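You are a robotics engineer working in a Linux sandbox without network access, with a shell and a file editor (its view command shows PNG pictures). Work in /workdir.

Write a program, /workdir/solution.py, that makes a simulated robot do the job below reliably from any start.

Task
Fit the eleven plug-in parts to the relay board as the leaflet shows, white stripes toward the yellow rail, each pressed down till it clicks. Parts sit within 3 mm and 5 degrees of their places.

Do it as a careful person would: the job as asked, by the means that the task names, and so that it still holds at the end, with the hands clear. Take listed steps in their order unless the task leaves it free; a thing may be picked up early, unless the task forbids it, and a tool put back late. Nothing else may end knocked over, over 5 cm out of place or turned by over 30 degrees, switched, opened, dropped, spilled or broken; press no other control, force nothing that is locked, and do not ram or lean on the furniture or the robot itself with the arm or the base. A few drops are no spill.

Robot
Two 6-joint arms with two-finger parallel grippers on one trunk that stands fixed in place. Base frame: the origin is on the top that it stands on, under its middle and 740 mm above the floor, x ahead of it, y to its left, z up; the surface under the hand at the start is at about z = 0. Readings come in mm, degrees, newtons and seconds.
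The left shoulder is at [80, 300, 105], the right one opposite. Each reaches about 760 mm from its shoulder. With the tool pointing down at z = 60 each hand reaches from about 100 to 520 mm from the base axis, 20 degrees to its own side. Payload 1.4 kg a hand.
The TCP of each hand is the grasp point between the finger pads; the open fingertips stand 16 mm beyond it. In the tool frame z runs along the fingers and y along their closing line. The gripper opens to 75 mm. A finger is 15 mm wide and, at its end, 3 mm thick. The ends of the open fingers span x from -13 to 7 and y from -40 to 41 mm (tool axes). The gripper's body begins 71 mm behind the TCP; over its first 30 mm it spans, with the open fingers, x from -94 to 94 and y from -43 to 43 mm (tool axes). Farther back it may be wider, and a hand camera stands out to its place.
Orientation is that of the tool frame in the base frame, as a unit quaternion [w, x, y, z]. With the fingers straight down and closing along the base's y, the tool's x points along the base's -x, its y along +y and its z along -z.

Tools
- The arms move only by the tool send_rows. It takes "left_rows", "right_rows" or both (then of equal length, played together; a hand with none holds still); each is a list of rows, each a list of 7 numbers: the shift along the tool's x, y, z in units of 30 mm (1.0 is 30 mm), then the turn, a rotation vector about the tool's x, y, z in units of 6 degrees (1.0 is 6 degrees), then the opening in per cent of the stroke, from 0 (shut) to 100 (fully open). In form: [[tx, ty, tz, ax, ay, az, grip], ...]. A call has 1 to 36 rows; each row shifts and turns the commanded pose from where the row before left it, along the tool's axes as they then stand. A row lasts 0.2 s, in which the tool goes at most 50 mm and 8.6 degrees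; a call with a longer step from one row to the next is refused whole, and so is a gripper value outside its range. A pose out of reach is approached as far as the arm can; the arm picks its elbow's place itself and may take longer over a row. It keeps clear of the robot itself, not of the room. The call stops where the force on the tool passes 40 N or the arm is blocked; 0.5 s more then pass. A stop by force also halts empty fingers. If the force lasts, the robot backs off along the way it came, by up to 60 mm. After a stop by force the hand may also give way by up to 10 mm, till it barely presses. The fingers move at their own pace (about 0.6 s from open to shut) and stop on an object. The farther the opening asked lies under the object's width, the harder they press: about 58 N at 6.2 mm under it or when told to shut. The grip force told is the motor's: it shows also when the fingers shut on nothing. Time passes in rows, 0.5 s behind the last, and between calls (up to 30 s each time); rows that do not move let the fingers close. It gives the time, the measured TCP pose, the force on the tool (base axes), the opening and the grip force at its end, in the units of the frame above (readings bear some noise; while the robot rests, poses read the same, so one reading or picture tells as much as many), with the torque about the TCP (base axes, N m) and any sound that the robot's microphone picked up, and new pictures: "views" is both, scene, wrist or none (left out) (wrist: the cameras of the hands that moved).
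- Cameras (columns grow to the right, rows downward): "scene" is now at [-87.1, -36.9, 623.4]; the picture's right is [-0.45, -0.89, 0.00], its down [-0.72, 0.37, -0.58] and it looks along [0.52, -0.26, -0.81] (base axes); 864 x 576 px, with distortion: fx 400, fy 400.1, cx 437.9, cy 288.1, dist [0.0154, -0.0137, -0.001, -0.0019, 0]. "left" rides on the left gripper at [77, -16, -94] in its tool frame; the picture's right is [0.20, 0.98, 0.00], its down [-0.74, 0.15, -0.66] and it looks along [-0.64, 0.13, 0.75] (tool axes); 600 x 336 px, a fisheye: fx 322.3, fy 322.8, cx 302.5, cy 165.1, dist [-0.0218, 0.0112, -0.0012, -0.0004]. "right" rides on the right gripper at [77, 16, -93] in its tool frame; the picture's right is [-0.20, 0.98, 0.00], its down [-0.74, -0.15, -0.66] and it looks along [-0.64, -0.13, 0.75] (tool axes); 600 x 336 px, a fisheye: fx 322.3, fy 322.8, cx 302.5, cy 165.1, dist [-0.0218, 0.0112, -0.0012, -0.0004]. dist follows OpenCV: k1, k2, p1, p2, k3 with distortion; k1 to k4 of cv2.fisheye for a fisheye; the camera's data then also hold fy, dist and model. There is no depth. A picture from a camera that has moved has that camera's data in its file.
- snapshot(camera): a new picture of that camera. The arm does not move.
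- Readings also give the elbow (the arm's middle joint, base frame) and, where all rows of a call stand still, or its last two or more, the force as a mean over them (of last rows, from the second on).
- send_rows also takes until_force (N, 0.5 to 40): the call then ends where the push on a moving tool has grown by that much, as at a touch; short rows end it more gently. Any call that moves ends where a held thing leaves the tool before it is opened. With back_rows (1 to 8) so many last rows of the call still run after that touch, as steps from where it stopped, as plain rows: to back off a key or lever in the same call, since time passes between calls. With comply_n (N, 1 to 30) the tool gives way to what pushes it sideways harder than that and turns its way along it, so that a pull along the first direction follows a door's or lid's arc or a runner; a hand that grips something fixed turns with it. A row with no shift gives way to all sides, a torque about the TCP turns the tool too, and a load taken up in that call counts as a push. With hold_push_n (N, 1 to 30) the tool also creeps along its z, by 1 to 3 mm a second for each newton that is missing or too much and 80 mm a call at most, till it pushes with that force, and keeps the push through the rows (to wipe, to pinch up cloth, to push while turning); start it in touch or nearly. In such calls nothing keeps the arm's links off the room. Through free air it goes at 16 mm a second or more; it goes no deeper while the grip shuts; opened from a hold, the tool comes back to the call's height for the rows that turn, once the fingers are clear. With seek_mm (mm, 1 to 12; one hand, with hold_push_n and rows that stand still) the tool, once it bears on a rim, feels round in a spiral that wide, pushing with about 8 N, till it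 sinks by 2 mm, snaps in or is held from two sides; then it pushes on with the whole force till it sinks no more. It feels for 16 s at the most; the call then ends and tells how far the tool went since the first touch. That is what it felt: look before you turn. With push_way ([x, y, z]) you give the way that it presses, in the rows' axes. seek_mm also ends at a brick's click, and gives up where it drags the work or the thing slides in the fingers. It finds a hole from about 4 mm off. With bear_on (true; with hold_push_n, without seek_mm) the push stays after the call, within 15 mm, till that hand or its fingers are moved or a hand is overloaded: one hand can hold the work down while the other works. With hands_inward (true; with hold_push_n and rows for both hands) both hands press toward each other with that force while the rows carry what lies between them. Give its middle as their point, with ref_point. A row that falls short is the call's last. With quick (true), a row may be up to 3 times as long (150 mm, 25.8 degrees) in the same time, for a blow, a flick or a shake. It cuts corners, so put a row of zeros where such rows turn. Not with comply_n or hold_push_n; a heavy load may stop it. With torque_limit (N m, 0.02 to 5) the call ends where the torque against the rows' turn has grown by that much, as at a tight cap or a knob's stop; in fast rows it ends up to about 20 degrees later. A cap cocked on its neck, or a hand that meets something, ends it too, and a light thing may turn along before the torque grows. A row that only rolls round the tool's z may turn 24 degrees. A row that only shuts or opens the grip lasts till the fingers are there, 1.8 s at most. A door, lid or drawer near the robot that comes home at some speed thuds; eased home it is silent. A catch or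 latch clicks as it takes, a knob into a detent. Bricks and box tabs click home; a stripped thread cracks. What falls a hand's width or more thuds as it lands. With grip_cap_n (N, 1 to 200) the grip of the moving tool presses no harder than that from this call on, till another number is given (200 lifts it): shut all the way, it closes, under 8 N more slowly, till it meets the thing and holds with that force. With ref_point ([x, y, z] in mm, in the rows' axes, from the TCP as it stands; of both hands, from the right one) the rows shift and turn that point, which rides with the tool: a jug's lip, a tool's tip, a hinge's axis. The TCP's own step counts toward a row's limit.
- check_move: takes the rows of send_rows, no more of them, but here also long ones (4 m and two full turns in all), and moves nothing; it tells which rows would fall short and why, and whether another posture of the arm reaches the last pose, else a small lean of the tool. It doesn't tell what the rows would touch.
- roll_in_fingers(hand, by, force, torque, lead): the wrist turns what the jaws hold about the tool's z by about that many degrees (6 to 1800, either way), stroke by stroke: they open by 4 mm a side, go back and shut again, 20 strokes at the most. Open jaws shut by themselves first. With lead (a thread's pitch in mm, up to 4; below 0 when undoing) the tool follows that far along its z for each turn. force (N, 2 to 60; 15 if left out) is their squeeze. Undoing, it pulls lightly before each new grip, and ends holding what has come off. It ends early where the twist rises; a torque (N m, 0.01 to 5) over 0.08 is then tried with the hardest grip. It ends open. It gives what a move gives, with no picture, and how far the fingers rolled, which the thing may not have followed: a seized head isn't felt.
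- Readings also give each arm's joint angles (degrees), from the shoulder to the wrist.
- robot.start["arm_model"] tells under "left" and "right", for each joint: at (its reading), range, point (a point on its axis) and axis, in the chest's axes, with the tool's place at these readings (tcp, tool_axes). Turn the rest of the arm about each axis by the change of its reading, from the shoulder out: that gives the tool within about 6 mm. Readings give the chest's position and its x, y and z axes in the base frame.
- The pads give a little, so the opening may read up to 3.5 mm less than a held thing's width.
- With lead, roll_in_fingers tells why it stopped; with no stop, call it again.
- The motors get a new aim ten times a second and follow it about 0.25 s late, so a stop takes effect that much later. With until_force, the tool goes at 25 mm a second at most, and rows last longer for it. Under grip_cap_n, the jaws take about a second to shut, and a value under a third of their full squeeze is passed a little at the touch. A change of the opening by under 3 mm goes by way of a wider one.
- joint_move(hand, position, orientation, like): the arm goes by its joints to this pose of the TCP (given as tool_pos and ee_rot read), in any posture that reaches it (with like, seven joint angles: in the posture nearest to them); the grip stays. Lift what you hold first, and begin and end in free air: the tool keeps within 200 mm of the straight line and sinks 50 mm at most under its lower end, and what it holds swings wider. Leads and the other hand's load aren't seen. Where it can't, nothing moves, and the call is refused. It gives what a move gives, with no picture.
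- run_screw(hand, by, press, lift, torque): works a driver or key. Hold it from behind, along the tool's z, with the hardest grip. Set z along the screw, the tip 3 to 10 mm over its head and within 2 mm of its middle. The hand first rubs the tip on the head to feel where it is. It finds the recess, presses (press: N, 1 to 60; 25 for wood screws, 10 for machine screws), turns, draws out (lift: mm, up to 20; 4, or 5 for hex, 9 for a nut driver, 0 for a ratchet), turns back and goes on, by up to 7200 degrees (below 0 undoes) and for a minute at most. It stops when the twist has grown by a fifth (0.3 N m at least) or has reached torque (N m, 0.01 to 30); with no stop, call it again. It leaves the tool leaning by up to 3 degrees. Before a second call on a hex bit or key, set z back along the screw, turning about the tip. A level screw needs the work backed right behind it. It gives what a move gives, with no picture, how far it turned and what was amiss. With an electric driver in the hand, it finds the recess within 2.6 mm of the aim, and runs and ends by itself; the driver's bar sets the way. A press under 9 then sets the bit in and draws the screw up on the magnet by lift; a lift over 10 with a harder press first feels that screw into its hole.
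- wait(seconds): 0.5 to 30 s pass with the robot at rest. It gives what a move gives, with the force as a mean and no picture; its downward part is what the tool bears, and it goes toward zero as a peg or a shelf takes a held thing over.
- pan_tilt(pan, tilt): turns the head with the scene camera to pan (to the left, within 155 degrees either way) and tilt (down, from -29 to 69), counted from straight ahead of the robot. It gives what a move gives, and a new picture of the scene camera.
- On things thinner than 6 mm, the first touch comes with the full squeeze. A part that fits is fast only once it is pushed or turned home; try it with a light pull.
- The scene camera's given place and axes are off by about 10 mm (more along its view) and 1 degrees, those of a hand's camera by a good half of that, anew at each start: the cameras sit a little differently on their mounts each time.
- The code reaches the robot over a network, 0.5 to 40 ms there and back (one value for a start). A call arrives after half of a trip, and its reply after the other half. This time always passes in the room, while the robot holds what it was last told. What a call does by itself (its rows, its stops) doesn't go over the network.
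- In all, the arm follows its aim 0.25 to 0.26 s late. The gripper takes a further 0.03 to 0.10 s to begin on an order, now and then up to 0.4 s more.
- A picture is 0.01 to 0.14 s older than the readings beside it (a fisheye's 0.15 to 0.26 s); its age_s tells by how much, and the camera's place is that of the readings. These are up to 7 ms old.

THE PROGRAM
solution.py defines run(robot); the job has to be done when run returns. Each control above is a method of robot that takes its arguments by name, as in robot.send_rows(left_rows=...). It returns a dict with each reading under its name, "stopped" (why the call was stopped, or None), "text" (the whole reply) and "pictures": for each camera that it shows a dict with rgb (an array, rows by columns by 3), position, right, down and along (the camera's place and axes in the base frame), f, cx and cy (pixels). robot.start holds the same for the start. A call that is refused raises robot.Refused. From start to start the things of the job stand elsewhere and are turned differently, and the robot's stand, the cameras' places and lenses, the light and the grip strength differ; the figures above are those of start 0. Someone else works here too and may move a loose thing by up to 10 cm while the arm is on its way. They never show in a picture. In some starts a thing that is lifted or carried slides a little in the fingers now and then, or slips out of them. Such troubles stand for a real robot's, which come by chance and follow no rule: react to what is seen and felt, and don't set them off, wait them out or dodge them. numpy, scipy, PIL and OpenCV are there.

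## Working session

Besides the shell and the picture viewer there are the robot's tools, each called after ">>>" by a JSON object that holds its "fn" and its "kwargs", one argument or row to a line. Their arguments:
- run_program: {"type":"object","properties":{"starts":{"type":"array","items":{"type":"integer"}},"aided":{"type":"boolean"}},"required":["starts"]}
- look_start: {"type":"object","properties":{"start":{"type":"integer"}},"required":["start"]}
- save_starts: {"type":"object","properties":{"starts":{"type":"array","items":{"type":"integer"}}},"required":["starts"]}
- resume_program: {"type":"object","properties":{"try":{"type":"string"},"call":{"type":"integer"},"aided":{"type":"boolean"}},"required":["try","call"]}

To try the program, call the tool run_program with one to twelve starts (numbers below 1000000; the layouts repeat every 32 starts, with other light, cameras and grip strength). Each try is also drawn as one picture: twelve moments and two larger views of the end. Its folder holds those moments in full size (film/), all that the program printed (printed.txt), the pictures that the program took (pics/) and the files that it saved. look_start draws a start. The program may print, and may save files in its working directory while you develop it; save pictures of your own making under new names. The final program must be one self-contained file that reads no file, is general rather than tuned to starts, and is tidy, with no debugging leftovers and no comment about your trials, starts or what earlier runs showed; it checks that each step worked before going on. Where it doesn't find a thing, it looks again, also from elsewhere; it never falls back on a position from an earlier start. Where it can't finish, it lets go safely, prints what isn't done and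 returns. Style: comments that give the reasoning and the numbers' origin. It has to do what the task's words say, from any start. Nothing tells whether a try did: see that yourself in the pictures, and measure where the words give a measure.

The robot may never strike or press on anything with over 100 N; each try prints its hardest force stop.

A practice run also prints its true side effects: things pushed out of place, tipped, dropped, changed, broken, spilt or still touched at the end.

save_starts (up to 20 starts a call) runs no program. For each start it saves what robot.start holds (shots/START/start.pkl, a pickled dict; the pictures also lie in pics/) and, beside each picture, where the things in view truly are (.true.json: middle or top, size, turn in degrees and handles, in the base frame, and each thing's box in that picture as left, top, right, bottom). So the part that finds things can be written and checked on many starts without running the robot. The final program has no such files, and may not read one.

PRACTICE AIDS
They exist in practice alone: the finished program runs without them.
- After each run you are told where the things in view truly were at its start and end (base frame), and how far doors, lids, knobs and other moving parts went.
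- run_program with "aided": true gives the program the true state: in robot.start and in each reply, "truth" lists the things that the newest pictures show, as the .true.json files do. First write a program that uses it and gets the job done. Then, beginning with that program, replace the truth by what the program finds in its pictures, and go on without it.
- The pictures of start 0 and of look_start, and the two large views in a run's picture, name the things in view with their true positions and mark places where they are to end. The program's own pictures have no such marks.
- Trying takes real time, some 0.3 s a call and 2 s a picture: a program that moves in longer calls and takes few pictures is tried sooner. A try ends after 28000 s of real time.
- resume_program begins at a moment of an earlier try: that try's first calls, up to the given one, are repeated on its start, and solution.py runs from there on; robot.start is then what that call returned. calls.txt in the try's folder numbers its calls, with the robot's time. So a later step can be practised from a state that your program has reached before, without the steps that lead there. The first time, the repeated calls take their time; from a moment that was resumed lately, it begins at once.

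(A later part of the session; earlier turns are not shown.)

```bash
cd /workdir; cat src/70_grasp.py src/72_rough.py src/74_plan.py
```

```text
# ---------------------------------------------------------------------- choosing a grasp

# How far the fingers lean from a part's upright, about their closing line. Close over the bench
# the hand can lean 38 degrees toward its heel, and 53 toward its camera if the fingertips are
# 19 mm up. So only one lean lets it stand a thin part up.
STANDING_UP = -52.5
LEANS = [*range(-180, -60, 15), *range(-60, 61, 5), *range(75, 180, 15), STANDING_UP]


def sides_of(kind):
    """The pairs of faces that the fingers can close on: heading of the faces, their middle, the
    width across them, their length, and their lowest and highest z."""
    solids = [points for material, points in kind.shape.solids if material == kind.colour]
    body = solids[0] if kind.striped else np.vstack(solids)
    (wide, deep, _), heights = np.ptp(body, axis=0), (body[:, 2].min(), body[:, 2].max())
    sides = [(heading, np.zeros(3), *((wide, deep) if heading % 180 else (deep, wide)), heights)
             for heading in (0, 90, 180, 270)]
    if kind.name == "buzzer":
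        # Its can is round: the pads meet it along a line, from any side.
        can = solids[1]
        sides += [(heading, can.mean(0) * [1, 1, 0], np.ptp(can[:, 0]), 8, (heights[1], can[:, 2].max()))
                  for heading in range(0, 360, 30)]
    return sides


class Grasps:
    """All grasps on a kind of part: the tool's poses in the part's frame, the widths held, and
    costs that rise as the pads get less to hold. `seating` ones stay above a socket's rim."""

    def __init__(self, kind):
        rim = next(seat_of(name, kind)[1] for name in PARTS if PARTS[name] == kind.name)
        entries = [entry for side in sides_of(kind) for lean in LEANS for entry in self.on_side(side, lean, rim)]
        self.frames, self.widths, self.costs, self.seating = (np.array(column) for column in zip(*entries))

    @staticmethod
    def on_side(side, lean, rim):
        """For one lean, the best place of the fingertips under each set of limits."""
        heading, middle, width, length, (bottom, top) = side
        on_can = middle.any()
        if on_can and (abs(lean) > 50 or lean % 10):
            return
        axes = about_y(lean) @ np.diag([-1.0, 1, -1])
        face, tips = (np.array(list(itertools.product(np.arange(-half, half + 0.1, step), [0], heights)))
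                      for half, step, heights in ((length / 2 - 0.5, 1.0, np.arange(bottom + 0.5, top, 1.0)),
                                                  (length / 2 // 1 + 3, 1.0, np.arange(bottom - 2, top, 0.75))))
        x, _, z = np.moveaxis((face - tips[:, None]) @ axes, -1, 0)
        # The pad is 14 mm wide and is counted from 1 to 26 mm behind the fingertip.
        covered = (x > -8) & (x < 6) & (z < -1) & (z > -26)
        area = covered.sum(1)
        merit = np.minimum(area, 240) + 0.1 * area - 14 * np.abs(covered @ face[:, 0]) / np.maximum(area, 1)
        outline = tips[:, None] + np.array([(5.6, 0, 0), (-6.6, 0, 0), (-29.6, 0, -29)]) @ axes.T
        lowest, farthest = outline[..., 2].min(1), (-np.sign(lean) * outline[..., 0]).max(1)
        above_rim = lowest > max(rim + 1.5, bottom + 1 if on_can else 0)
        standing, lying = lowest > 2, farthest < length / 2 - (0.5 if length < 10 else 2)
        shallow = np.where(covered, z, 0).min(1) > -10
        limits = [above_rim] * (abs(lean) <= 60) + [standing & shallow] * (abs(lean) <= 60 and lean % 10 == 0)
        if abs(lean) >= 30 and not on_can:
            limits += [above_rim & lying] * (abs(lean) <= 60) + [lying] * (lean % 15 == 0)
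        if lean == STANDING_UP:
            limits = [lying & (tips[:, 2] > 18.5)]
        for best in {np.argmax(np.where(limit, merit, -999)) for limit in limits}:
            if area[best] >= 36 and merit[best] > 10:
                frame = pose(about_z(heading), middle) @ pose(axes, tips[best] - FINGERTIP * axes[:, 2])
                yield frame, width, 12 / np.sqrt(area[best]), above_rim[best] and abs(lean) <= 60


def hold_costs(room, tools, widths, play, steepest=0.3):
    """For tool poses of any array shape, the cost of holding a part there with the fingers
    `play` mm off each side; infinite where the arm cannot get there or something is in the way."""
    arm = room.arm
    postures = arm.postures_for(tools)
    spare = arm.spare(postures)
    costs = np.full(spare.shape, np.inf)
    possible = (spare > 3) & (tools[..., 2, 2] < -steepest)
    possible[possible] = (carried(tools[possible], room.palm)[..., 2] - room.palm[:, 3]).min(1) > room.PALM_MARGIN
    widths = np.broadcast_to(widths, spare.shape)
    for width in np.unique(widths[possible]):
        chosen = possible & (widths == width)
        found = room.gaps(postures[chosen], width + 2 * play, most=12)
        own = own_gaps(arm, postures[chosen], width + 2 * play)
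        # The last block is the bench, which the fingertips may graze.
        gap = np.minimum(found[:, :-1].min(1), (own - 1) / 3)
        costs[chosen] = np.where((gap > 0.2) & (found[:, -1] > 0.1), 2.5 / (np.maximum(gap, 0) + 1), np.inf)
    # The arm is surer with its joints off their ends and its fingers near upright.
    return costs + 0.08 * np.maximum(15 - spare, 0) + 1.5 * (1 + tools[..., 2, 2])


def push_costs(arm, tools, seats):
    """To press a part home (with 17 N or so) the command goes far past the arm. The robot lets
    it do that only as far as the arm itself could go."""
    postures = arm.postures_for(tools)
    aims = postures + arm.strain(postures, -17 * UP, seats[:, :3, 3])
    return np.clip(-0.08 * own_gaps(arm, aims, 20), 0, 4) + np.clip(-0.3 * arm.spare(aims), 0, 4)


grasps_on = functools.cache(Grasps)


def way_out(room, tool, opening, load=None, distance=40):
    """The end of the freest straight way from a tool pose, or None. Empty fingers leave a part
    sideways to their closing line; a load goes straight up where the arm can do that."""
    back, up = -tool[:3, 2], UP if load else unit(UP - tool[:3, 1] * tool[2, 1])
    found = []
    for rank, way in enumerate((up, unit(up + back), back)):
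        line = np.array([shifted(tool, step * way) for step in np.linspace(0, distance, 9)])
        postures = room.arm.postures_for(line)
        free = room.clearance(postures, opening, load and load.spheres, most=4)
        if room.arm.spare(postures).min() > 1.5 and free[1:].min() > min(free[0], 1) - 0.5:
            found.append((free[1:].mean() - rank * (1 if load else 0.1), rank, line[-1]))
    return max(found)[2] if found else None


def squared_up(in_tool, grasp):
    """Closing, the pads turn a part's faces square to them and bring it to their middle."""
    across, point = in_tool[:3, :3] @ grasp[:3, 1], apply(in_tool @ grasp, (0, 0, 8))
    return twisted(in_tool, np.r_[0, -point[1], 0, rotvec_of(turn_between(across, [0, 1, 0]))], point)


class Load:
    """A part in a hand: its pose in the tool frame, and the width at which it is held."""

    def __init__(self, kind, in_tool, width):
        self.kind, self.in_tool, self.width = kind, in_tool, width

    @property
    def spheres(self):
        return shape_spheres(self.kind.shape, self.in_tool)

    def body(self, tool):
        return self.kind.shape, tool @ self.in_tool

# ---------------------------------------------------------------- parts that lie awkwardly

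FINE_ATTITUDES = np.array([attitude(*angles) for angles in itertools.product(
    np.arange(-45, 83, 7.5), range(-45, 46, 15), range(-110, 111, 10))])


def rough_grasps(room, part):
    """Grasps that are only good for fetching a part: on any two opposite faces, and up to 35
    degrees askew. Gives (cost, tool pose, room that the part needs between the fingers)."""
    arm, shape, kind = room.arm, part.shape, part.kind
    body = np.vstack([points for material, points in shape.solids if material == kind.colour])
    bulk = grid_in(shape.low, shape.high, 3)
    bulk = np.vstack([bulk[shape.distance(bulk) < 0.5], shape.hull])
    steps = np.array(list(itertools.product(np.arange(-14, 14.1, 2), [0], np.arange(-16, 13, 1.5))))
    tools, widths, costs = [], [], []
    for axes in about_z(heading_of(part.middle - arm.base)) @ FINE_ATTITUDES:
        closing = np.abs(axes[:, 1] @ part.pose[:3, :3])
        across = closing.argmax()
        tool = pose(axes, part.middle - FINGERTIP * axes[:, 2])
        if closing[across] < 0.81 or arm.spare(arm.postures_for(shifted(tool, -14 * axes[:, 2]))) < 0:
            continue
        to_tool, covered = inverse(tool) @ part.pose, []
        for end in (shape.low, shape.high):
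            low, high = np.where(np.arange(3) == across, end, [body.min(0) + 1, body.max(0) - 1])
            x, _, z = np.moveaxis(apply(to_tool, grid_in(low, high, 2)) - steps[:, None], -1, 0)
            covered.append(4 * ((np.abs(x + 0.6) < 6) & (z < FINGERTIP - 1.5) & (z > -10)).sum(1))
        area = np.minimum(*covered)
        x, y, z = np.moveaxis(apply(to_tool, bulk) - steps[area > 18, None], -1, 0)
        passed = (z < FINGERTIP + 1) & (x < 8) & (x > -9 - 0.85 * np.maximum(14 - z, 0))
        near, far = np.where(passed, y, 99).min(1), np.where(passed, y, -99).max(1)
        places = steps[area > 18] + np.outer((near + far) / 2, [0, 1, 0])
        tools += [shifted(tool, axes @ place) for place in places]
        widths += list(2 * np.ceil((far - near) / 2))
        costs += list(16 / np.sqrt(area[area > 18]) + 12 * (1 - closing[across]) + (across == 2))
    if not tools:
        return []
    tools, widths, costs = np.array(tools), np.array(widths), np.array(costs)
    tips = np.array([carried(tools, np.array([(x, 0, FINGERTIP)]))[:, 0, 2] for x in (-6.6, 5.4)]).min(0)
    keep = np.flatnonzero((tips - np.abs(tools[:, 2, 1]) * (widths / 2 + 4) > 0.5) & (widths < STROKE - 8)
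                          & (arm.spare(arm.postures_for(tools)) > 3))
    keep = np.random.default_rng(0).permutation(keep)[:15000]
    costs = costs[keep] + hold_costs(room, tools[keep], widths[keep], 1.5)
    return [(costs[i], tools[keep[i]], widths[keep[i]]) for i in np.argsort(costs)[:300] if costs[i] < np.inf]


def drag_points(part, shift):
    """Points on a part's top at which fingertips can draw it along a shift, and their merits."""
    eye = part.middle + 900 * UP
    rays = unit(part.middle + grid_in((-24, -24, 0), (24, 24, 0), 2) - eye)
    depth, body, _, normal = cast([part.body], eye, rays)
    points = eye + rays * depth[:, None]
    on_top = (body == 0) & (normal[:, 2] > 0.7)
    if on_top.any():
        on_top &= points[:, 2] > np.percentile(points[on_top, 2], 60) - (4 if part.resting else 12)
    inset = cv2.distanceTransform(on_top.reshape(25, 25).astype(np.uint8), cv2.DIST_L2, 3).ravel() * 2
    points, inset = points[inset > 3], inset[inset > 3]
    # The bench's friction (about 0.6) slants the line of the force. Where that line meets the
    # bench beyond the part's feet, the part tips over instead of sliding.
    corners = apply(part.pose, part.shape.hull)
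    level = corners[:, 2].min()
    feet = corners[corners[:, 2] < level + 1.5, None] + grid_in((-0.2, -0.2, 0), (0.2, 0.2, 0), 1)
    sides = ConvexHull(feet.reshape(-1, 3)[:, :2]).equations
    met = points[:, :2] + 0.6 * (points[:, 2:] - level) * unit(shift)[:2]
    beyond = (met @ sides[:, :2].T + sides[:, 2]).max(1)
    return points, np.minimum(inset, 6) - np.clip(beyond + 5, 0, 9) - 0.15 * np.linalg.norm(met - part.middle[:2], axis=1)


def drag_shifts(room, part):
    """Shifts along the bench that a part has room for, the most useful first: away from what
    stands around it, and to between 230 and 600 mm from the arm's base."""
    outline = shape_spheres(part.shape, shifted(part.pose, 1.5 * UP))[:, :3]
    blocks = [block for block in room.blocks[:-1] if block.distance(part.middle * [1, 1, 0] + outline[:, 2].min() * UP)
              > 1.6 or block.distance(part.middle) < 0]
    found = []
    for heading in range(0, 360, 15):
        way = about_z(heading)[:, 0]
        steadiness = drag_points(part, way)[1].max(initial=-20)
        for length in (30, 45, 65):
            free = gaps(blocks, outline + np.linspace(0, length, 8)[:, None, None] * way, 0, 20).min(1)
            reach = np.linalg.norm((part.middle + length * way - room.arm.base)[:2])
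            if free[1:].min() > min(free[0], 2) - 0.2:
                merit = free[-1] + 3 * steadiness - 0.6 * max(reach - 600, 230 - reach, 0) - 0.05 * length
                found.append((merit, heading, length, length * way))
    return [entry[-1] for entry in sorted(found, reverse=True)]


def drag_touches(room, part, shift):
    """Tool poses in which the shut fingertips bear on a part's top and can make the shift."""
    arm, (points, merit) = room.arm, drag_points(part, shift)
    points, merit = points[merit > merit.max(initial=-99) - 5], merit[merit > merit.max(initial=-99) - 5]
    axes = about_z(heading_of(part.middle - arm.base)) @ FINE_ATTITUDES
    axes = axes[(axes[:, 2, 0] < 0.15 - 0.9 * axes[:, 2, 2]) & (axes[:, 2, 0] > -0.9)]
    corners = axes @ np.array([(x, y, FINGERTIP - 1) for x in (-6.6, 5.4) for y in (-2.9, 2.9)]).T
    weights = np.exp(-corners[:, 2:] / 0.7)
    tools = np.tile(np.eye(4), (len(points), len(axes), 1, 1))
    tools[..., :3, :3] = axes
    tools[..., :3, 3] = points[:, None] - (corners * weights).sum(2) / weights.sum(2)
    costs = np.repeat(-0.5 * merit, len(axes))
    tools = tools.reshape(-1, 4, 4)
    keep = np.flatnonzero(arm.spare(arm.postures_for(tools)) > 3)
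    keep = np.random.default_rng(0).permutation(keep)[:4000]
    tools, costs = tools[keep], costs[keep]
    # The hand follows the part down if that gives way.
    for move in (0 * UP, shift / 2 - 3 * UP, shift - 5 * UP):
        costs = costs + hold_costs(room, pose(position=move) @ tools, 0.0, 0, steepest=0.1) / 3
    return [tools[i] for i in np.argsort(costs)[:40] if costs[i] < np.inf]

# ------------------------------------------------------------------- planning a part's way

class Plan:
    """The cheapest way of a part into its seat, if need be by way of bare places on the bench,
    where it is set down to be taken anew or by the other hand."""

    REGRASP = 3.0       # what one more setting down costs, next to the costs of `hold_costs`
    PLAY = 3.0          # the least room between an open finger and the part

    def __init__(self, cell, kind, seats, without=()):
        self.cell, self.kind, self.seats, self.grasps = cell, kind, seats, grasps_on(kind)
        self.rooms = {arm: cell.room(arm, without, alone=True) for arm in cell.arms.values()}
        self.seating = {}
        for arm in self.rooms:
            costs = np.where(self.grasps.seating, self.holding(arm, seats), np.inf)
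            seat, grasp = np.nonzero(costs < np.inf)
            costs[seat, grasp] += push_costs(arm, seats[seat] @ self.grasps.frames[grasp], seats[seat])
            self.seating[arm] = costs.min(0)

    def holding(self, arm, frames):
        """Costs of holding the part in each of these poses (rows) by each grasp (columns)."""
        return hold_costs(self.rooms[arm], frames[:, None] @ self.grasps.frames, self.grasps.widths, self.PLAY)

    def stops(self):
        """Poses in which the part can be set down, the cost of going on from each, and for each
        arm the cost of bringing it there, and on, by each grasp."""
        kind, frames, risks = self.kind, [], []
        # A fuse cannot stand on its blades, and a part on its top gains nothing.
        ways = [way for way in kind.lying[:5] if kind.striped or abs(way[2, 0]) < 0.1 and way[2, 2] < 0.5]
        for place, way, heading in itertools.product(self.cell.bare_places(), ways, range(0, 360, 15)):
            axes = about_z(heading) @ way
            middle, lowest = axes @ kind.shape.middle, (kind.shape.hull @ axes[2]).min()
            frames.append(pose(axes, place - (*middle[:2], lowest)))
            risks.append(self.REGRASP + (way[2, 2] < 0.5))
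        frames = np.array(frames).reshape(-1, 4, 4)
        holds = {arm: self.holding(arm, frames) for arm in self.rooms}
        onward = self.seating
        for _ in range(3):
            values = risks + np.min([(holds[arm] + self.grasps.costs + onward[arm]).min(1) for arm in holds], 0)
            onward = {arm: np.minimum(self.seating[arm], (holds[arm] + values[:, None]).min(0, initial=np.inf))
                      for arm in holds}
        return frames, values, onward

    def picks(self, part, penalty):
        """The arms and grasps to take the part with, and their costs, cheapest first."""
        here = {arm: self.holding(arm, part.pose[None])[0] + self.grasps.costs + penalty(arm) for arm in self.rooms}
        costs = {arm: here[arm] + self.seating[arm] for arm in here}
        # A way by a bare place costs 7 or so at the least; it need not be planned if it cannot win.
        if min(cost.min() for cost in costs.values()) > 7:
            costs = {arm: here[arm] + self.stops[2][arm] for arm in here}
        return sorted(((cost[index], arm, index) for arm, cost in costs.items()
                       for index in np.flatnonzero(cost < np.inf)), key=lambda entry: entry[0])

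    def destinations(self, arm, load, may_seat=True):
        """Where a part, held as it is, can go: (is a seat, pose), the best first."""
        def costs(frames):
            return hold_costs(self.rooms[arm], frames @ inverse(load.in_tool), load.width, self.PLAY - 1)

        seating = costs(self.seats) if may_seat else np.full(len(self.seats), np.inf)
        for index in np.argsort(seating + push_costs(arm, self.seats @ inverse(load.in_tool), self.seats)):
            if seating[index] < 6:
                yield True, self.seats[index]
        frames, values, _ = self.stops
        staging = costs(frames) + np.minimum(values, 100)
        for index in np.argsort(staging)[:20]:
            if staging[index] < np.inf:
                yield False, frames[index]
```

```bash
cd /workdir; cat src/40_arm.py src/22_parts.py
```

```text
# ---------------------------------------------------------------------------- the arms
# A posture is six angles: heading, shoulder, elbow, wrist pitch, wrist yaw (0 is straight)
# and roll. The lengths are those of robot.start["arm_model"], the same for both arms.

BASES = {"left": np.array([60.0, 300.0, 0.0]), "right": np.array([60.0, -300.0, 0.0])}
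SHOULDER_OUT, SHOULDER_UP = 20.4, 104.7
UPPER_ARM, FOREARM, CROOK, WRIST_LINK = 264.0, 251.9, 13.77, 73.65
WRIST_TO_TCP = np.array([44.0, 0.0, 166.4])
# The joints' ranges. The elbow keeps 15 degrees (4.5 mm of reach) from straight, where the
# force reckoned from the motors runs wild and would stop the arm.
JOINT_LOW = np.array([-148.0, -88.0, CROOK + 15, -88.0, -88.0, -118.0])
JOINT_HIGH = np.array([148.0, 118.0, 175.0, 88.0, 88.0, 118.0])
STROKE = 75.0
# The motors act as springs of this many N m per radian (measured against a seated part).
JOINT_SPRINGS = np.array([80, 80, 80, 10, 10, 10])
# How far a joint truly stands from its reading: an offset (degrees), a give under gravity
# (degrees per N m) and a play (degrees). These are measured values for this type of arm, and
# their spreads; the offsets have to be found anew each time.
USUAL_ERRORS = np.array([[0] * 6, [0, 0.02, 0, 0.35, 0, 0], [-0.11, 0, 0, -0.04, -0.06, -0.08]])
ERROR_SPREADS = np.array([[2.5] * 6, [1e-3, 0.05, 0.1, 0.2, 0.25, 1e-3], [0.05] * 6])
# The hand cameras as drawn: place, and the picture's right and line of sight, in tool axes.
MOUNTS = {"left": ((77.45, -16.2, -93.8), (0.2026, 0.9793, -0.0004), (-0.6432, 0.1334, 0.754)),
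          "right": ((77.42, 16.09, -93.74), (-0.2029, 0.9792, 0.0), (-0.643, -0.1332, 0.7542))}
# Raised (the left) and turned aside (the right), an arm leaves the bench free for the other
# and for the head to see.
PARKED = {"left": np.array([-10, -20, 65, 15, 0, 0.0]), "right": np.array([-105, -5, 95, 60, 0, 0.0])}


def drawn_mount(hand):
    place, right, along = MOUNTS[hand]
    axes = np.array([right, np.cross(along, right), along]).T
    return pose(Rotation.from_matrix(axes).as_matrix(), place)


def arm_plane(heading):
    """Outward and leftward unit vectors for headings in radians, given as a column."""
    zero = np.zeros_like(heading)
    return (np.concatenate([np.cos(heading), np.sin(heading), zero], -1),
            np.concatenate([-np.sin(heading), np.cos(heading), zero], -1))


def chain(hand, postures):
    """Tool poses, a point on each joint's axis, and these axes, for any array of postures."""
    heading, shoulder, elbow, pitch, yaw, roll = np.moveaxis(np.radians(postures)[..., None], -2, 0)
    out, left = arm_plane(heading)

    def way(lean):
        return out * np.sin(lean) + UP * np.cos(lean)

    lean = shoulder + elbow + pitch
    links = [BASES[hand] + 0 * out, SHOULDER_OUT * out + SHOULDER_UP * UP, UPPER_ARM * way(shoulder),
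             FOREARM * way(shoulder + elbow - np.radians(CROOK)), WRIST_LINK * way(lean), 0 * out]
    joints = np.cumsum(np.stack(links, -2), -2)
    across, z = way(lean + np.pi / 2), way(lean) * np.cos(yaw) - left * np.sin(yaw)
    x = across * np.cos(roll) + np.cross(z, across) * np.sin(roll)
    tools = np.tile(np.eye(4), (*x.shape[:-1], 1, 1))
    tools[..., :3, :3] = np.stack([x, np.cross(z, x), z], -1)
    tools[..., :3, 3] = joints[..., 5, :] + tools[..., :3, :3] @ WRIST_TO_TCP
    return tools, joints, np.stack([UP + 0 * out, left, left, left, across, z], -2)


def solve_chain(hand, tools):
    """The postures that give these tool poses; out of reach the elbow comes out below its range."""
    x, z = tools[..., :3, 0], tools[..., :3, 2]
    wrist = tools[..., :3, 3] - tools[..., :3, :3] @ WRIST_TO_TCP - BASES[hand]
    heading = np.arctan2(wrist[..., 1], wrist[..., 0])
    out, left = arm_plane(heading[..., None])
    yaw = np.arcsin(np.clip(-(z * left).sum(-1), -1, 1))
    lean = np.arctan2((z * out).sum(-1), z[..., 2]) % (2 * np.pi)
    across = out * np.cos(lean)[..., None] - UP * np.sin(lean)[..., None]
    roll = np.arctan2((x * np.cross(z, across)).sum(-1), (x * across).sum(-1))
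    far = (wrist * out).sum(-1) - SHOULDER_OUT - WRIST_LINK * np.sin(lean)
    high = wrist[..., 2] - SHOULDER_UP - WRIST_LINK * np.cos(lean)
    cosine = (far ** 2 + high ** 2 - UPPER_ARM ** 2 - FOREARM ** 2) / (2 * UPPER_ARM * FOREARM)
    bend = np.arccos(np.clip(cosine, -1, 1))
    shoulder = np.arctan2(far, high) - np.arctan2(FOREARM * np.sin(bend),
                                                  UPPER_ARM + FOREARM * np.cos(bend))
    elbow = bend + np.radians(CROOK) - np.maximum(cosine - 1, 0)
    return np.degrees(np.stack([heading, shoulder, elbow, lean - shoulder - elbow, yaw, roll], -1))


def gravity_torques(hand, postures):
    """Rough joint torques in N m, from masses of 1.3, 1, 0.5 and 0.9 kg along the arm."""
    tools, joints, axes = chain(hand, postures)
    gripper = joints[..., 5, :] + 56 * tools[..., :3, 2]
    torques = np.zeros(np.shape(postures))
    for place, mass, carried_by in ((joints[..., 2, :], 1.3, 2), (joints[..., 3, :], 1.0, 3),
                                    (joints[..., 4, :], 0.5, 4), (gripper, 0.9, 6)):
        moments = np.cross(place[..., None, :] - joints, -0.00981 * mass * UP)
        torques[..., :carried_by] += (moments * axes).sum(-1)[..., :carried_by]
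    return torques


class Arm:
    """One arm. Its methods take and give true poses over a level bench: the readings corrected
    by `errors`, and by `stand`, which is how the robot stands against the bench."""

    ROW_SHIFT, ROW_TURN = 40.0, 7.5     # under the 50 mm and 8.6 degrees that a row may have

    def __init__(self, robot, hand):
        self.robot, self.hand = robot, hand
        self.errors, self.stand = USUAL_ERRORS, np.eye(4)
        self.play, self.read, self.strained, self.refusals, self.sounds = np.zeros(6), None, None, [], ""
        self.take(robot.start)
        # The rows move the commanded pose, which the soft arm only follows.
        self.aim = self.reading
        self.opening, self.parked, self.load, self.halts = STROKE, False, None, 0

    def take(self, reply):
        """Note a reply's readings. The TCP is told more finely than the angles, so it trims them."""
        mirror = -1 if self.hand == "left" else 1
        read = np.delete(reply[self.hand + "_joint angles"], 2) - [0, 0, 0, 0, 90, 0]
        read *= [mirror, 1, 1, 1, mirror, mirror]
        tool, joints, axes = chain(self.hand, read)
        levers = np.radians(np.cross(axes, tool[:3, 3] - joints)).T
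        miss = reply[self.hand + "_tool_pos"] - tool[:3, 3]
        read += levers.T @ np.linalg.solve(levers @ levers.T + 4 * np.eye(3), miss)
        if self.read is not None:
            self.play = np.clip(self.play + (read - self.read) / 0.15, -1, 1)
        self.read, self.reading, self.reply = read, chain(self.hand, read)[0], reply
        self.width = reply[self.hand + "_width"]
        self.force = np.array(reply[self.hand + "_ft_force"])
        self.sounds += reply.get("heard") or ""

    def causes(self, read):
        """What each row of `errors` is multiplied by at these readings."""
        ones = np.ones(np.shape(read))
        return np.stack([ones, gravity_torques(self.hand, read), ones * self.play], -2)

    def chain(self, postures):
        tools, joints, axes = chain(self.hand, postures)
        return self.stand @ tools, apply(self.stand, joints), axes @ self.stand[:3, :3].T

    def postures_for(self, tools):
        return solve_chain(self.hand, inverse(self.stand) @ tools)

    def readings_for(self, postures):
        rough = postures - self.errors[0]
        return postures - (self.errors * self.causes(rough)).sum(-2)

    @property
    def base(self):
        return apply(self.stand, BASES[self.hand])

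    @property
    def posture(self):
        return self.read + (self.errors * self.causes(self.read)).sum(0)

    @property
    def tool(self):
        return self.chain(self.posture)[0]

    def spare(self, postures):
        """Degrees that are left to the nearest end of a joint's range."""
        read = postures - self.errors[0]
        return np.minimum(read - JOINT_LOW, JOINT_HIGH - read).min(-1)

    def send(self, postures, opening=None, rest=0, anew=False, **options):
        """One row to each posture, then `rest` still rows. True if all of them were played. The
        command keeps its lead over the arm, unless it starts `anew` from where the arm is."""
        if self.strained is not None:
            self.relax()
        self.opening = self.opening if opening is None else float(np.clip(opening, 0, STROKE))
        return self.play_rows([self.posture, *postures], rest, anew, **options)

    def play_rows(self, postures, rest, anew=False, **options):
        tools = list(chain(self.hand, self.readings_for(np.array(postures)))[0])
        if anew:
            lead = twist_between(tools[0], self.aim, tools[0][:3, 3])
            count = int(max(np.linalg.norm(lead[:3]) / self.ROW_SHIFT,
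                            np.degrees(np.linalg.norm(lead[3:])) / self.ROW_TURN)) + 1
            tools[:0] = [twisted(tools[0], share * lead, tools[0][:3, 3])
                         for share in np.arange(count, 0, -1) / count]
        steps = [inverse(before) @ after for before, after in zip(tools, tools[1:])] + [np.eye(4)] * rest
        for first in range(0, len(steps), 36):
            rows = [[*step[:3, 3] / 30, *np.degrees(rotvec_of(step[:3, :3])) / 6, 100 * self.opening / STROKE]
                    for step in steps[first:first + 36]]
            before = self.read
            self.take(self.robot.send_rows(**{self.hand + "_rows": np.array(rows).tolist()}, **options))
            self.aim = functools.reduce(np.matmul, steps[first:first + 36], self.aim)
            shortfall = [text for key, text in self.reply.items() if "out of reach" in key]
            if "would meet" in str(shortfall):
                self.note_refusal(np.array(postures))
            hard = any(words in (self.reply["stopped"] or "") for words in ("passed its limit", "blocked"))
            self.halts = self.halts + 1 if hard or shortfall and np.abs(self.read - before).max() < 0.5 else 0
            if self.halts > 6:
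                raise Stuck(f"the {self.hand} arm cannot move")
            if self.reply["stopped"] or shortfall:
                self.aim = self.reading
                return False
        return True

    def note_refusal(self, postures):
        """The robot would not go on through these postures, as it came too near to itself."""
        ahead = postures[min(np.linalg.norm(postures - self.posture, axis=1).argmin() + 1, len(postures) - 1)]
        self.refusals.append((ahead, max(own_gaps(self, ahead[None], self.width)[0], 0) + 4))

    def bear(self, tools, forces, point=(0, 0, 0), rest=1):
        """Press with these forces, a row or more each, at a point of the tool held in these poses:
        each joint is sent past its place by as much as makes its spring give the torque."""
        tools = np.array(tools)
        postures = self.postures_for(tools)
        aims = postures + self.strain(postures, np.array(forces), (tools @ [*point, 1])[:, :3])
        aims = np.clip(aims, JOINT_LOW + self.errors[0], JOINT_HIGH + self.errors[0])
        stations = [self.posture if self.strained is None else self.strained, *aims]
        done = self.play_rows(stations[:1] + self.through(stations), rest)
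        self.strained = aims[-1] if done else None
        if not done:
            self.reset_aim()

    def strain(self, postures, forces, points):
        """The degrees by which the joints' springs are wound up to give forces at these points."""
        _, joints, axes = self.chain(postures)
        levers = np.cross(axes, points[..., None, :] - joints) / 1000
        return np.degrees((levers * forces[..., None, :]).sum(-1) / JOINT_SPRINGS)

    def reset_aim(self):
        """A press that was cut short leaves the command far from the arm, and not known exactly.
        A move by the joints sets it outright."""
        with contextlib.suppress(self.robot.Refused):
            place, turned, angles = (self.reply[self.hand + key] for key in ("_tool_pos", "_ee_rot", "_joint angles"))
            self.take(self.robot.joint_move(hand=self.hand, position=place, orientation=turned, like=angles))

    def relax(self):
        """Take the command back to where the arm is, so that it presses no more."""
        self.strained = None
        self.play_rows([self.posture], 0, anew=True)

    def through(self, stations):
        return [posture for a, b in zip(stations, stations[1:])
                for posture in self.paced(lambda s, a=a, b=b: a + s * (b - a))]

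    def paced(self, path, longest=ROW_SHIFT):
        """The fewest postures along path(0..1) whose steps each fit into a row."""
        for count in itertools.count(1):
            postures = path(np.linspace(0, 1, count + 1)[:, None])
            tools = chain(self.hand, postures)[0]
            shifts = np.linalg.norm(np.diff(tools[:, :3, 3], axis=0), axis=1)
            cosines = ((tools[1:, :3, :3] * tools[:-1, :3, :3]).sum((1, 2)) - 1) / 2
            if shifts.max() <= longest and cosines.min() >= np.cos(np.radians(self.ROW_TURN)):
                return list(postures[1:])

    def swing(self, stations, **options):
        """Go by the joints through these postures."""
        arrived = self.send(self.through([self.posture, *stations]), anew=True, **options)
        # On average the arm ends at its command, which shows where that truly is.
        pivot = self.aim[:3, 3]
        self.aim = twisted(self.aim, 0.25 * twist_between(self.aim, self.reading, pivot), pivot)
        return arrived

    def come_to_rest(self):
        """A hand's picture is up to 0.26 s older than the readings, and a long swing sways on."""
        for _ in range(4):
            before = self.reading
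            self.take(self.robot.wait(seconds=0.5))
            if np.linalg.norm((self.reading - before)[:3, 3]) < 3:
                break

    def slide(self, target, longest=ROW_SHIFT, **options):
        """Go to a tool pose in a straight line."""
        start = self.tool
        twist = twist_between(start, target, start[:3, 3])

        def line(shares):
            tools = np.array([twisted(start, share * twist, start[:3, 3]) for share in shares])
            return self.postures_for(tools)

        return self.send(self.paced(line, longest), **options)

    def settle(self, target, within):
        """The soft joints stop a little short; add what is missing till it is small."""
        for _ in range(4):
            miss = twist_between(self.tool, target, target[:3, 3])
            if np.linalg.norm(miss * [1, 1, 1, 50, 50, 50]) < within:
                break
            self.slide(target, rest=1)

# Part frame: origin under the middle of the pins' ends, z up, the white stripe toward -y.
# The first solid of each part is its body, whose underside comes to rest in the socket.

def stripe(half, ys, z):
    return box("white", span(0, half), ys, (z - 0.5, z + 0.1))


def relay_solids(colour):
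    return ([box(colour, span(0, 10.3), span(0, 13.5), (6.5, 38)), stripe(9.1, (-12.2, -7), 38)]
            + [box("metal", span(x, 2), span(y, 0.4), (0, 9)) for x, y, _ in SLOTS["K"]])


def fuse_solids(colour):
    return ([box(colour, span(0, 14.4), span(0, 3.85), (6.5, 24.8)),
             box(colour, span(0, 15), span(0, 4.7), (24.8, 28))]
            + [box("metal", span(x, 4.1), span(0, 0.4), (0, 9)) for x, _, _ in SLOTS["F"]])


def processor_solids():
    return ([box("purple", span(0, 20), span(0, 12.2), (6.75, 23.4)), stripe(18.1, (-12, -7.4), 23.4),
             box("metal", span(0, 12), (-5.4, 9.5), (22.4, 26))]
            + [box("pins", span(x, half - 0.6), span(y, 0.4), (0, 7)) for x, y, half in SLOTS["U"]])


def buzzer_solids():
    return ([box("black", span(0, 10.3), span(0, 14), (7, 18.35)), stripe(9.15, (-12.9, -8.1), 18.35),
             cylinder("black", 0, 3.2, 9.86, (17.35, 31), 20)]
            + [box("metal", span(x, 1.3), span(y, 0.4), (0, 7)) for x, y, _ in SLOTS["B"]])


def terminal_solids(ways):
    half = 2.5 * ways
    solids = [box("green", span(0, half), span(0, 7.1), (9.9, 26)), stripe(half - 0.6, (-6.8, -2.55), 26),
              box("green", span(0, half), (-3.4, 5), (0, 9.9)), box("green", span(0, 1.1), (5, 6.75), (0, 9.9))]
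    for x in 5 * np.arange(ways) - 2.5 * (ways - 1):
        solids += [box("hole", span(x, 1.5), (-7.2, -6), (12.5, 18.5)),
                   cylinder("pins", x, 2.8, 1.9, (25, 26.1), 6)]
    return solids


def spread_directions(count):
    heights = 1 - (2 * np.arange(count) + 1) / count
    angles = np.arange(count) * np.pi * (3 - 5 ** 0.5)
    rings = np.sqrt(1 - heights ** 2)
    return np.c_[rings * np.cos(angles), rings * np.sin(angles), heights]


def axes_along(direction):
    """Some right-handed axes whose z is the given unit vector."""
    x = unit(np.cross([0.12, 0.99, 0.07], direction))
    return np.array([x, np.cross(direction, x), direction]).T


SIGHT_LINES = spread_directions(300)


# The ways in which a box can lie flat: on its foot, on its four sides, on its top.
LYING = np.array([np.eye(3), about_x(90), about_x(-90), about_y(90), about_y(-90), about_x(180)])
BOX_TURNS = Rotation.create_group("O").as_matrix()


def turn_between(start, end):
    return Rotation.align_vectors([end], [start])[0].as_matrix()


class Kind:
    """A kind of part. A fuse has no stripe and fits either way round."""

    def __init__(self, name, colour, solids):
        self.name, self.colour, self.shape = name, colour, Shape(solids, 1.5)
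        self.striped = any(material == "white" for material, _ in solids)

    def lying(self):
        """LYING for this part, each on the largest face of its hull that is nearly level then."""
        hull = ConvexHull(self.shape.hull)
        a, b, c = hull.points[hull.simplices.T]
        normals, areas = hull.equations[:, :3], np.linalg.norm(np.cross(b - a, c - a), axis=1)
        areas = (normals @ normals.T > 0.9999) @ areas
        return np.array([turn_between(way @ normals[np.argmax(areas * (normals @ way[2] < -0.99))], -UP) @ way
                         for way in LYING])

    def aspects(self):
        """Along each of SIGHT_LINES: 400 evenly spread points that show, taken from the part's
        middle, their materials, and the area that they cover together (mm2)."""
        shape, distance = self.shape, 170
        spread = (np.arange(1, 801)[:, None] * [0.7548777, 0.5698403]) % 1
        points, materials, areas = [], [], []
        for line in SIGHT_LINES:
            axes, eye = axes_along(line), shape.middle - distance * line
            local = (shape.corners - eye) @ axes
            flat = local[:, :2] / local[:, 2:]
            rays = unit(np.c_[flat.min(0) + spread * np.ptp(flat, axis=0), np.ones(800)]) @ axes.T
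            depth, face = shape.cast(eye, rays)
            hits = np.resize(np.flatnonzero(face >= 0), 400)
            points.append(eye + rays[hits] * depth[hits, None] - shape.middle)
            materials.append(shape.material[face[hits]])
            areas.append((face >= 0).mean() * np.ptp(flat, axis=0).prod() * distance ** 2)
        return np.array(points, np.float32), np.array(materials), np.array(areas)


KINDS = {kind.name: kind for kind in (
    Kind("buzzer", "black", buzzer_solids()), Kind("processor module", "purple", processor_solids()),
    *(Kind(f"{colour} fuse", colour, fuse_solids(colour)) for colour in ("red", "yellow")),
    *(Kind(f"{colour} relay", colour, relay_solids(colour)) for colour in ("blue", "orange")),
    *(Kind(f"{ways}-way terminal block", "green", terminal_solids(ways)) for ways in (3, 4, 6)))}
# The leaflet's steps 2 to 5, in its order (step 1 shows the bare board).
STEPS = [{"BZ1": "buzzer", "U1": "processor module"},
         {"F1": "red fuse", "F2": "yellow fuse"},
         {"K1": "blue relay", "K2": "orange relay", "K3": "orange relay", "K4": "blue relay"},
         {"X1": "3-way terminal block", "X2": "6-way terminal block", "X3": "4-way terminal block"}]
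PARTS = {name: kind for step in STEPS for name, kind in step.items()}


def seat_of(name, kind):
    """A part's pose on the board when it is home in the named socket, and the height of the
    socket's rim in the part's frame."""
    x, y, _, _, rim, _ = SOCKETS[name]
    underside = kind.shape.solids[0][1][:, 2].min()
    # A terminal block's plug, which is 0.8 mm off its middle, ends 2 mm over the PCB.
    place = (x, y - 0.8, PCB_TOP + 2) if name[0] == "X" else (x, y, SOCKET_FLOOR - underside)
    return pose(position=place), PCB_TOP + rim - place[2]
```

```bash
cd /workdir; export OMP_NUM_THREADS=1 OPENBLAS_NUM_THREADS=1; cat tmp/c2.py; python3 tmp/c2.py 027_start32 604 622; cat dev/rec.py
```

```text
import sys;sys.path.insert(0,'/workdir/dev')
from dv import *
C=calls(sys.argv[1]);h=sys.argv[4] if len(sys.argv)>4 else 'right'
for n in range(int(sys.argv[2]),int(sys.argv[3])+1):
    nm,k,r=C[n]
    rows=k.get(h+'_rows')
    print(n,nm,len(rows) if rows else '',{q:v for q,v in k.items() if 'rows' not in q and nm=='send_rows'},np.round(r.get(h+'_tool_pos',0),1),np.round(r.get(h+'_ft_force',0),0),r.get(h+'_width'),np.delete(r.get(h+'_joint angles',[0]*3),2),r.get('stopped') or '',[ v for q,v in r.items() if 'reach' in q] or '', r.get('heard',''))
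604 send_rows 2 {} [ 275.  -275.6   71.7] [0. 0. 0.] 14.1 [-15.6  -5.8 126.4  64.7  76.   72.2]   
605 wait  {} [ 274.7 -275.2   71.9] [-0.  0.  0.] 14.1 [-15.5  -5.8 126.4  64.8  76.   72.2]   
606 snapshot  {} 0 0 None [0 0]   
607 send_rows 2 {} [ 275.9 -274.7   68.5] [0. 0. 1.] 14.1 [-15.6  -5.1 126.8  63.9  75.3  72. ]   
608 send_rows 2 {} [ 277.9 -275.9   65.9] [-0. -0.  0.] 14.1 [-15.9  -4.5 126.9  63.3  75.2  72. ]   
609 send_rows 2 {} [ 277.1 -276.    64.4] [0. 0. 1.] 14.1 [-16.   -4.6 127.4  62.8  75.2  72. ]   
610 send_rows 2 {} [ 277.  -275.9   64.8] [ 0. -0. -1.] 14.0 [-16.   -4.7 127.4  62.8  75.2  72. ]   
611 send_rows 2 {} [ 276.4 -275.5   65.6] [-0.  0. -0.] 14.0 [-15.9  -4.9 127.4  63.   75.2  72.1]   
612 send_rows 3 {} [ 277.4 -276.2   65.4] [ 0. -1.  1.] 14.0 [-16.   -4.9 127.4  62.8  75.2  72.1]   
613 send_rows 3 {} [ 276.2 -276.9   58.2] [ 0. -0.  2.] 14.0 [-15.9  -4.5 128.5  61.4  75.8  72.1]   
614 send_rows 14 {} [ 276.8 -276.3   56.9] [ 0. -0.  0.] 14.1 [-15.7  -4.1 128.5  61.1  75.7  72.1]   
615 send_rows 2 {} [ 276.8 -277.8   50.8] [1. 1. 4.] 14.1 [-15.8  -3.8 129.5  59.5  76.1  72.2]   snap
616 send_rows 1 {} [ 276.3 -276.    51.5] [ 0. -0. -0.] 14.1 [-15.7  -3.8 129.5  59.7  75.8  72.2]   pop
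617 send_rows 1 {} [ 275.7 -276.9   50.6] [-1. -0.  0.] 20.9 [-15.9  -3.8 129.7  59.5  75.9  71.9]   
618 send_rows 4 {} [ 277.8 -276.4   85.7] [-0. -1. -0.] 20.9 [-15.6  -5.6 123.   68.4  75.9  72.3]   
619 wait  {} [ 277.8 -276.4   85.7] [-0. -1. -1.] 20.9 [-15.6  -5.6 123.   68.4  75.9  72.3]   
620 snapshot  {} 0 0 None [0 0]   
621 send_rows 6 {} [ 273.9 -296.7   79.4] [ 2. -0.  1.] 75.0 [-24.1 -13.3 131.6  57.6  70.1  54.6]   
622 wait  {} [ 273.7 -296.9   79.1] [ 1. -0.  1.] 75.0 [-24.2 -13.3 131.7  57.5  70.1  54.6]   
# ---- dev harness
import pickle, time, traceback, builtins, os, io
np.set_printoptions(precision=1,suppress=True,linewidth=200)
def log(*a):
    with open('log.txt','a') as f: builtins.print(*a,file=f)
K57=np.array([1,1,1,57.3,57.3,57.3])
class Rec:
    def __init__(s,robot): s.r=robot;s.start=robot.start;s.Refused=robot.Refused;s.n=0;s.truth=robot.start.get('truth');s.clock=0;s.npic=0;s.verbose=False
    def __getattr__(s,n):
        f=getattr(s.r,n)
        def g(**k):
            r=f(**k);s.n+=1;s.clock=r.get('clock',s.clock)
            with open('calls.pkl','ab') as fh:pickle.dump((s.n,n,k,{q:v for q,v in r.items() if q not in('pictures','truth')}),fh)
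            if r.get('truth'):s.truth=r['truth']
            odd={q:v for q,v in r.items() if not q.startswith(('left','right','taken','stopped in','the right tool','the left tool','stops so','chest','head','clock','text','pictures','truth')) and v is not None}
            if odd and odd!={'heard':'snap'} and 'as much as was asked' not in str(odd):log('   !',s.n,{q:str(v)[15:95] if q=='stopped' else v for q,v in odd.items()})
            return r
        return g
_develop=Cell.develop
def develop(self,data,arm=None):
    p=_develop(self,data,arm);R=self.robot;R.npic+=1;p.no=R.npic;os.makedirs('p',exist_ok=True)
    d=dict(raw=p.raw,camera=p.camera,told=p.told,pose=p.pose,size=p.size,fisheye=p.fisheye,focal=p.focal,centre=p.centre,distortion=p.distortion,width=arm.width if arm else 0,
        tint=self.tints.get(p.camera),truth=R.truth,call=R.n,board=self.board and self.board.pose,by=[f.name for f in traceback.extract_stack()[-5:-1]],
        things=[(t.kind if isinstance(t.kind,str) else t.kind.name,t.pose) for t in (*self.kitting,*self.parts,*self.fitted.values(),*[self.leaflet]*bool(self.leaflet))],**{k:getattr(p,k) for k in('read','causes','tool') if hasattr(p,k)})
    pickle.dump(d,open(f'p/{p.no}.pkl','wb'));return p
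Cell.develop=develop
def note(p,*a):
    with open('notes.pkl','ab') as f:pickle.dump((p.no,p.pose,getattr(p,'tool',None),*a),f)
class Pk(pickle.Pickler):
    def persistent_id(s,o):
        if isinstance(o,Rec):return ('robot',)
        if isinstance(o,type) and globals().get(o.__name__) is o:return('g',o.__name__)
        if isinstance(o,Kind):return('kind',o.name)
        if isinstance(o,Shape):
            for n in('BOARD','LEAFLET','KITTING_BLOCK'):
                if globals()[n] is o:return('g',n)
            for k in KINDS.values():
                if k.shape is o:return('shape',k.name)
def checkpoint(cell,**extra):
    R=cell.robot;Pk(open(f'state{R.n}.pkl','wb')).dump((cell,extra))
def restore(robot,path):
    class U(pickle.Unpickler):
        def persistent_load(s,i):return robot if i[0]=='robot' else globals()[i[1]] if i[0]=='g' else KINDS[i[1]] if i[0]=='kind' else KINDS[i[1]].shape
        def find_class(s,m,n):return ValueError if n=='Refused' else globals()[n] if n in globals() and not m.startswith(('numpy','collections','builtins')) else super().find_class(m,n)
    return U(open('/workdir/runs/'+path,'rb')).load()
def wrap(cls,name,after):
    old=getattr(cls,name)
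    def new(self,*a,**k):
        try:r=old(self,*a,**k)
        except Setback as e:log(' X',self.robot.n,self.robot.npic,name,e,*GS[-1:]);raise
        after(self,r,*a,**k);return r
    setattr(cls,name,new)
def near_truth(self,kind,p):
    ts=[t for t in self.robot.truth or [] if kind.name.split()[-1] in t['name'] and np.linalg.norm(p-t['centre'])<30]
    return min(ts,key=lambda t:np.linalg.norm(p-t['centre'])) if ts else None
FAM=[(335,-300,-90),(335,-200,-90),(449.1,-187.4,-45),(378.3,-187.4,-45),(378.3,-116.7,-45),(378.3,-258.1,-45)]
def gauge(self):
    f=min(FAM,key=lambda f:np.linalg.norm(self.board.pose[:2,3]-f[:2]));return self.board.pose@inverse(pose(about_z(f[2]),(*f[:2],0)))
def told(self,kind,T):
    T=inverse(gauge(self))@T;m=apply(T,kind.shape.middle);t=near_truth(self,kind,m)
    return f"{kind.name} {m} yaw {heading_of(T[:,0]):.0f} tilt {np.degrees(np.arccos(np.clip(T[2,2],-1,1))):.0f}"+(f" | true {t['name'][:9]} {t['centre']} {t['yaw']} {t['tilt']}" if t else '')
wrap(Cell,'calibrate',lambda s,r,a,n:log('calibrated',a.hand,r,'pic',s.robot.npic,np.round(s.survey.strains[-r:]),s.survey.stands[a.hand]*K57,a.errors[0]))
wrap(Inventory,'inspect',lambda s,r,sp,*a:log('inspect',s.robot.npic,sp.colour,sp.middle,'->',r and told(s,r.kind,r.pose)))
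wrap(Hands,'recheck',lambda s,r,p,part:(log('  recheck',p.no,twist_between(part.pose,r,part.middle)*K57,GS[-1],told(s,part.kind,r)),note(p,'part',part.kind.name,r)))
wrap(Hands,'approach',lambda s,r,a,t:r>0 and log('  approach',s.robot.n,'short %.1f'%r,(a.tool-t)[:3,3]))
wrap(Hands,'pick',lambda s,r,a,part,g,w,rough=False:log('  picked',s.robot.n,a.hand,'rough'*rough,'width %.1f of %.1f'%(a.width,w),apply(g,(0,0,16)),g[:3,2]))
wrap(Hands,'drag',lambda s,r,a,part,t,sh:log('  dragged',s.robot.n,a.hand,sh,t[:3,2],t[:3,0],a.read))
wrap(Hands,'put_aside',lambda s,r,a,**k:log('  aside',s.robot.n,k,s.spots[-1].middle))
wrap(Hands,'set_down',lambda s,r,a,f:log('  set down',s.robot.n))
wrap(Inventory,'look_round',lambda s,r:log('look round',s.robot.npic,*['%s(%d,%d)'%(q.colour[:3],*q.middle[:2]) for q in s.spots],len(s.kitting),len(r)))
_ph=Job.push_home
def push_home(self,arm,target):
    tr=[];ob=Arm.bear
    def bear(a,T,F,*x,**k):
        r=ob(a,T,F,*x,**k);tr.append('%s%.0f:%.1f'%('o'*(len(F)>1),-F[-1][2],a.tool[2,3]-target[2,3])+('!' if 'snap' in a.reply.get('heard','') else ''));return r
    Arm.bear=bear
    try:r=_ph(self,arm,target)
    finally:Arm.bear=ob
    log('  push',self.robot.n,arm.load.kind.name,r,*tr,'end',twist_between(target,arm.tool,(target@arm.load.in_tool)[:3,3])*K57,'F',arm.force,'z',target[:3,2]);return r
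Job.push_home=push_home
_fit=Job.fit
def fit(self,name,kind):
    log('==',name,'call',self.robot.n,'pic',self.robot.npic,'t %.0f cpu %.0f'%(self.robot.clock,time.process_time()));checkpoint(self);_fit(self,name,kind)
Job.fit=fit
def print(*a):log('PRINT',*a)
_run=run
def run(robot):
    try:_run(Rec(robot))
    except Exception:log(traceback.format_exc());builtins.print('CRASH')
    log('== end cpu %.0f'%time.process_time())
_sl=Hands.sight_load
def sight_load(self,p,load):
    b=load.in_tool;r=_sl(self,p,load);log('  load',p.no,r,twist_between(b,load.in_tool,np.array([0,0,8.]))*K57,*GS[-2:]);note(p,'load',load.kind.name,p.tool@load.in_tool);return r
Hands.sight_load=sight_load
GS=[]
_Gi=Guess.__init__
def Gi(s,*a,**k):
    _Gi(s,*a,**k)
    if len(a)>5:GS.append('%.2f/%.2f/%.0f'%(s.filled,s.fit.share,s.merit))
Guess.__init__=Gi

_ss=Job.shows_seated
def shows_seated(self,part,ps):
    r=_ss(self,part,ps);log('  seated',ps and ps[-1].no,part.kind.name,r,*GS[-2:]);return r
Job.shows_seated=shows_seated
_fh=Job.free_hands
def free_hands(self):
    import sys
    if sys.exc_info()[0] not in(None,Setback):log(traceback.format_exc())
    checkpoint(self);_fh(self)
Job.free_hands=free_hands
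wrap(Hands,'show_load',lambda s,r,a:log('  shown',s.robot.n))
```

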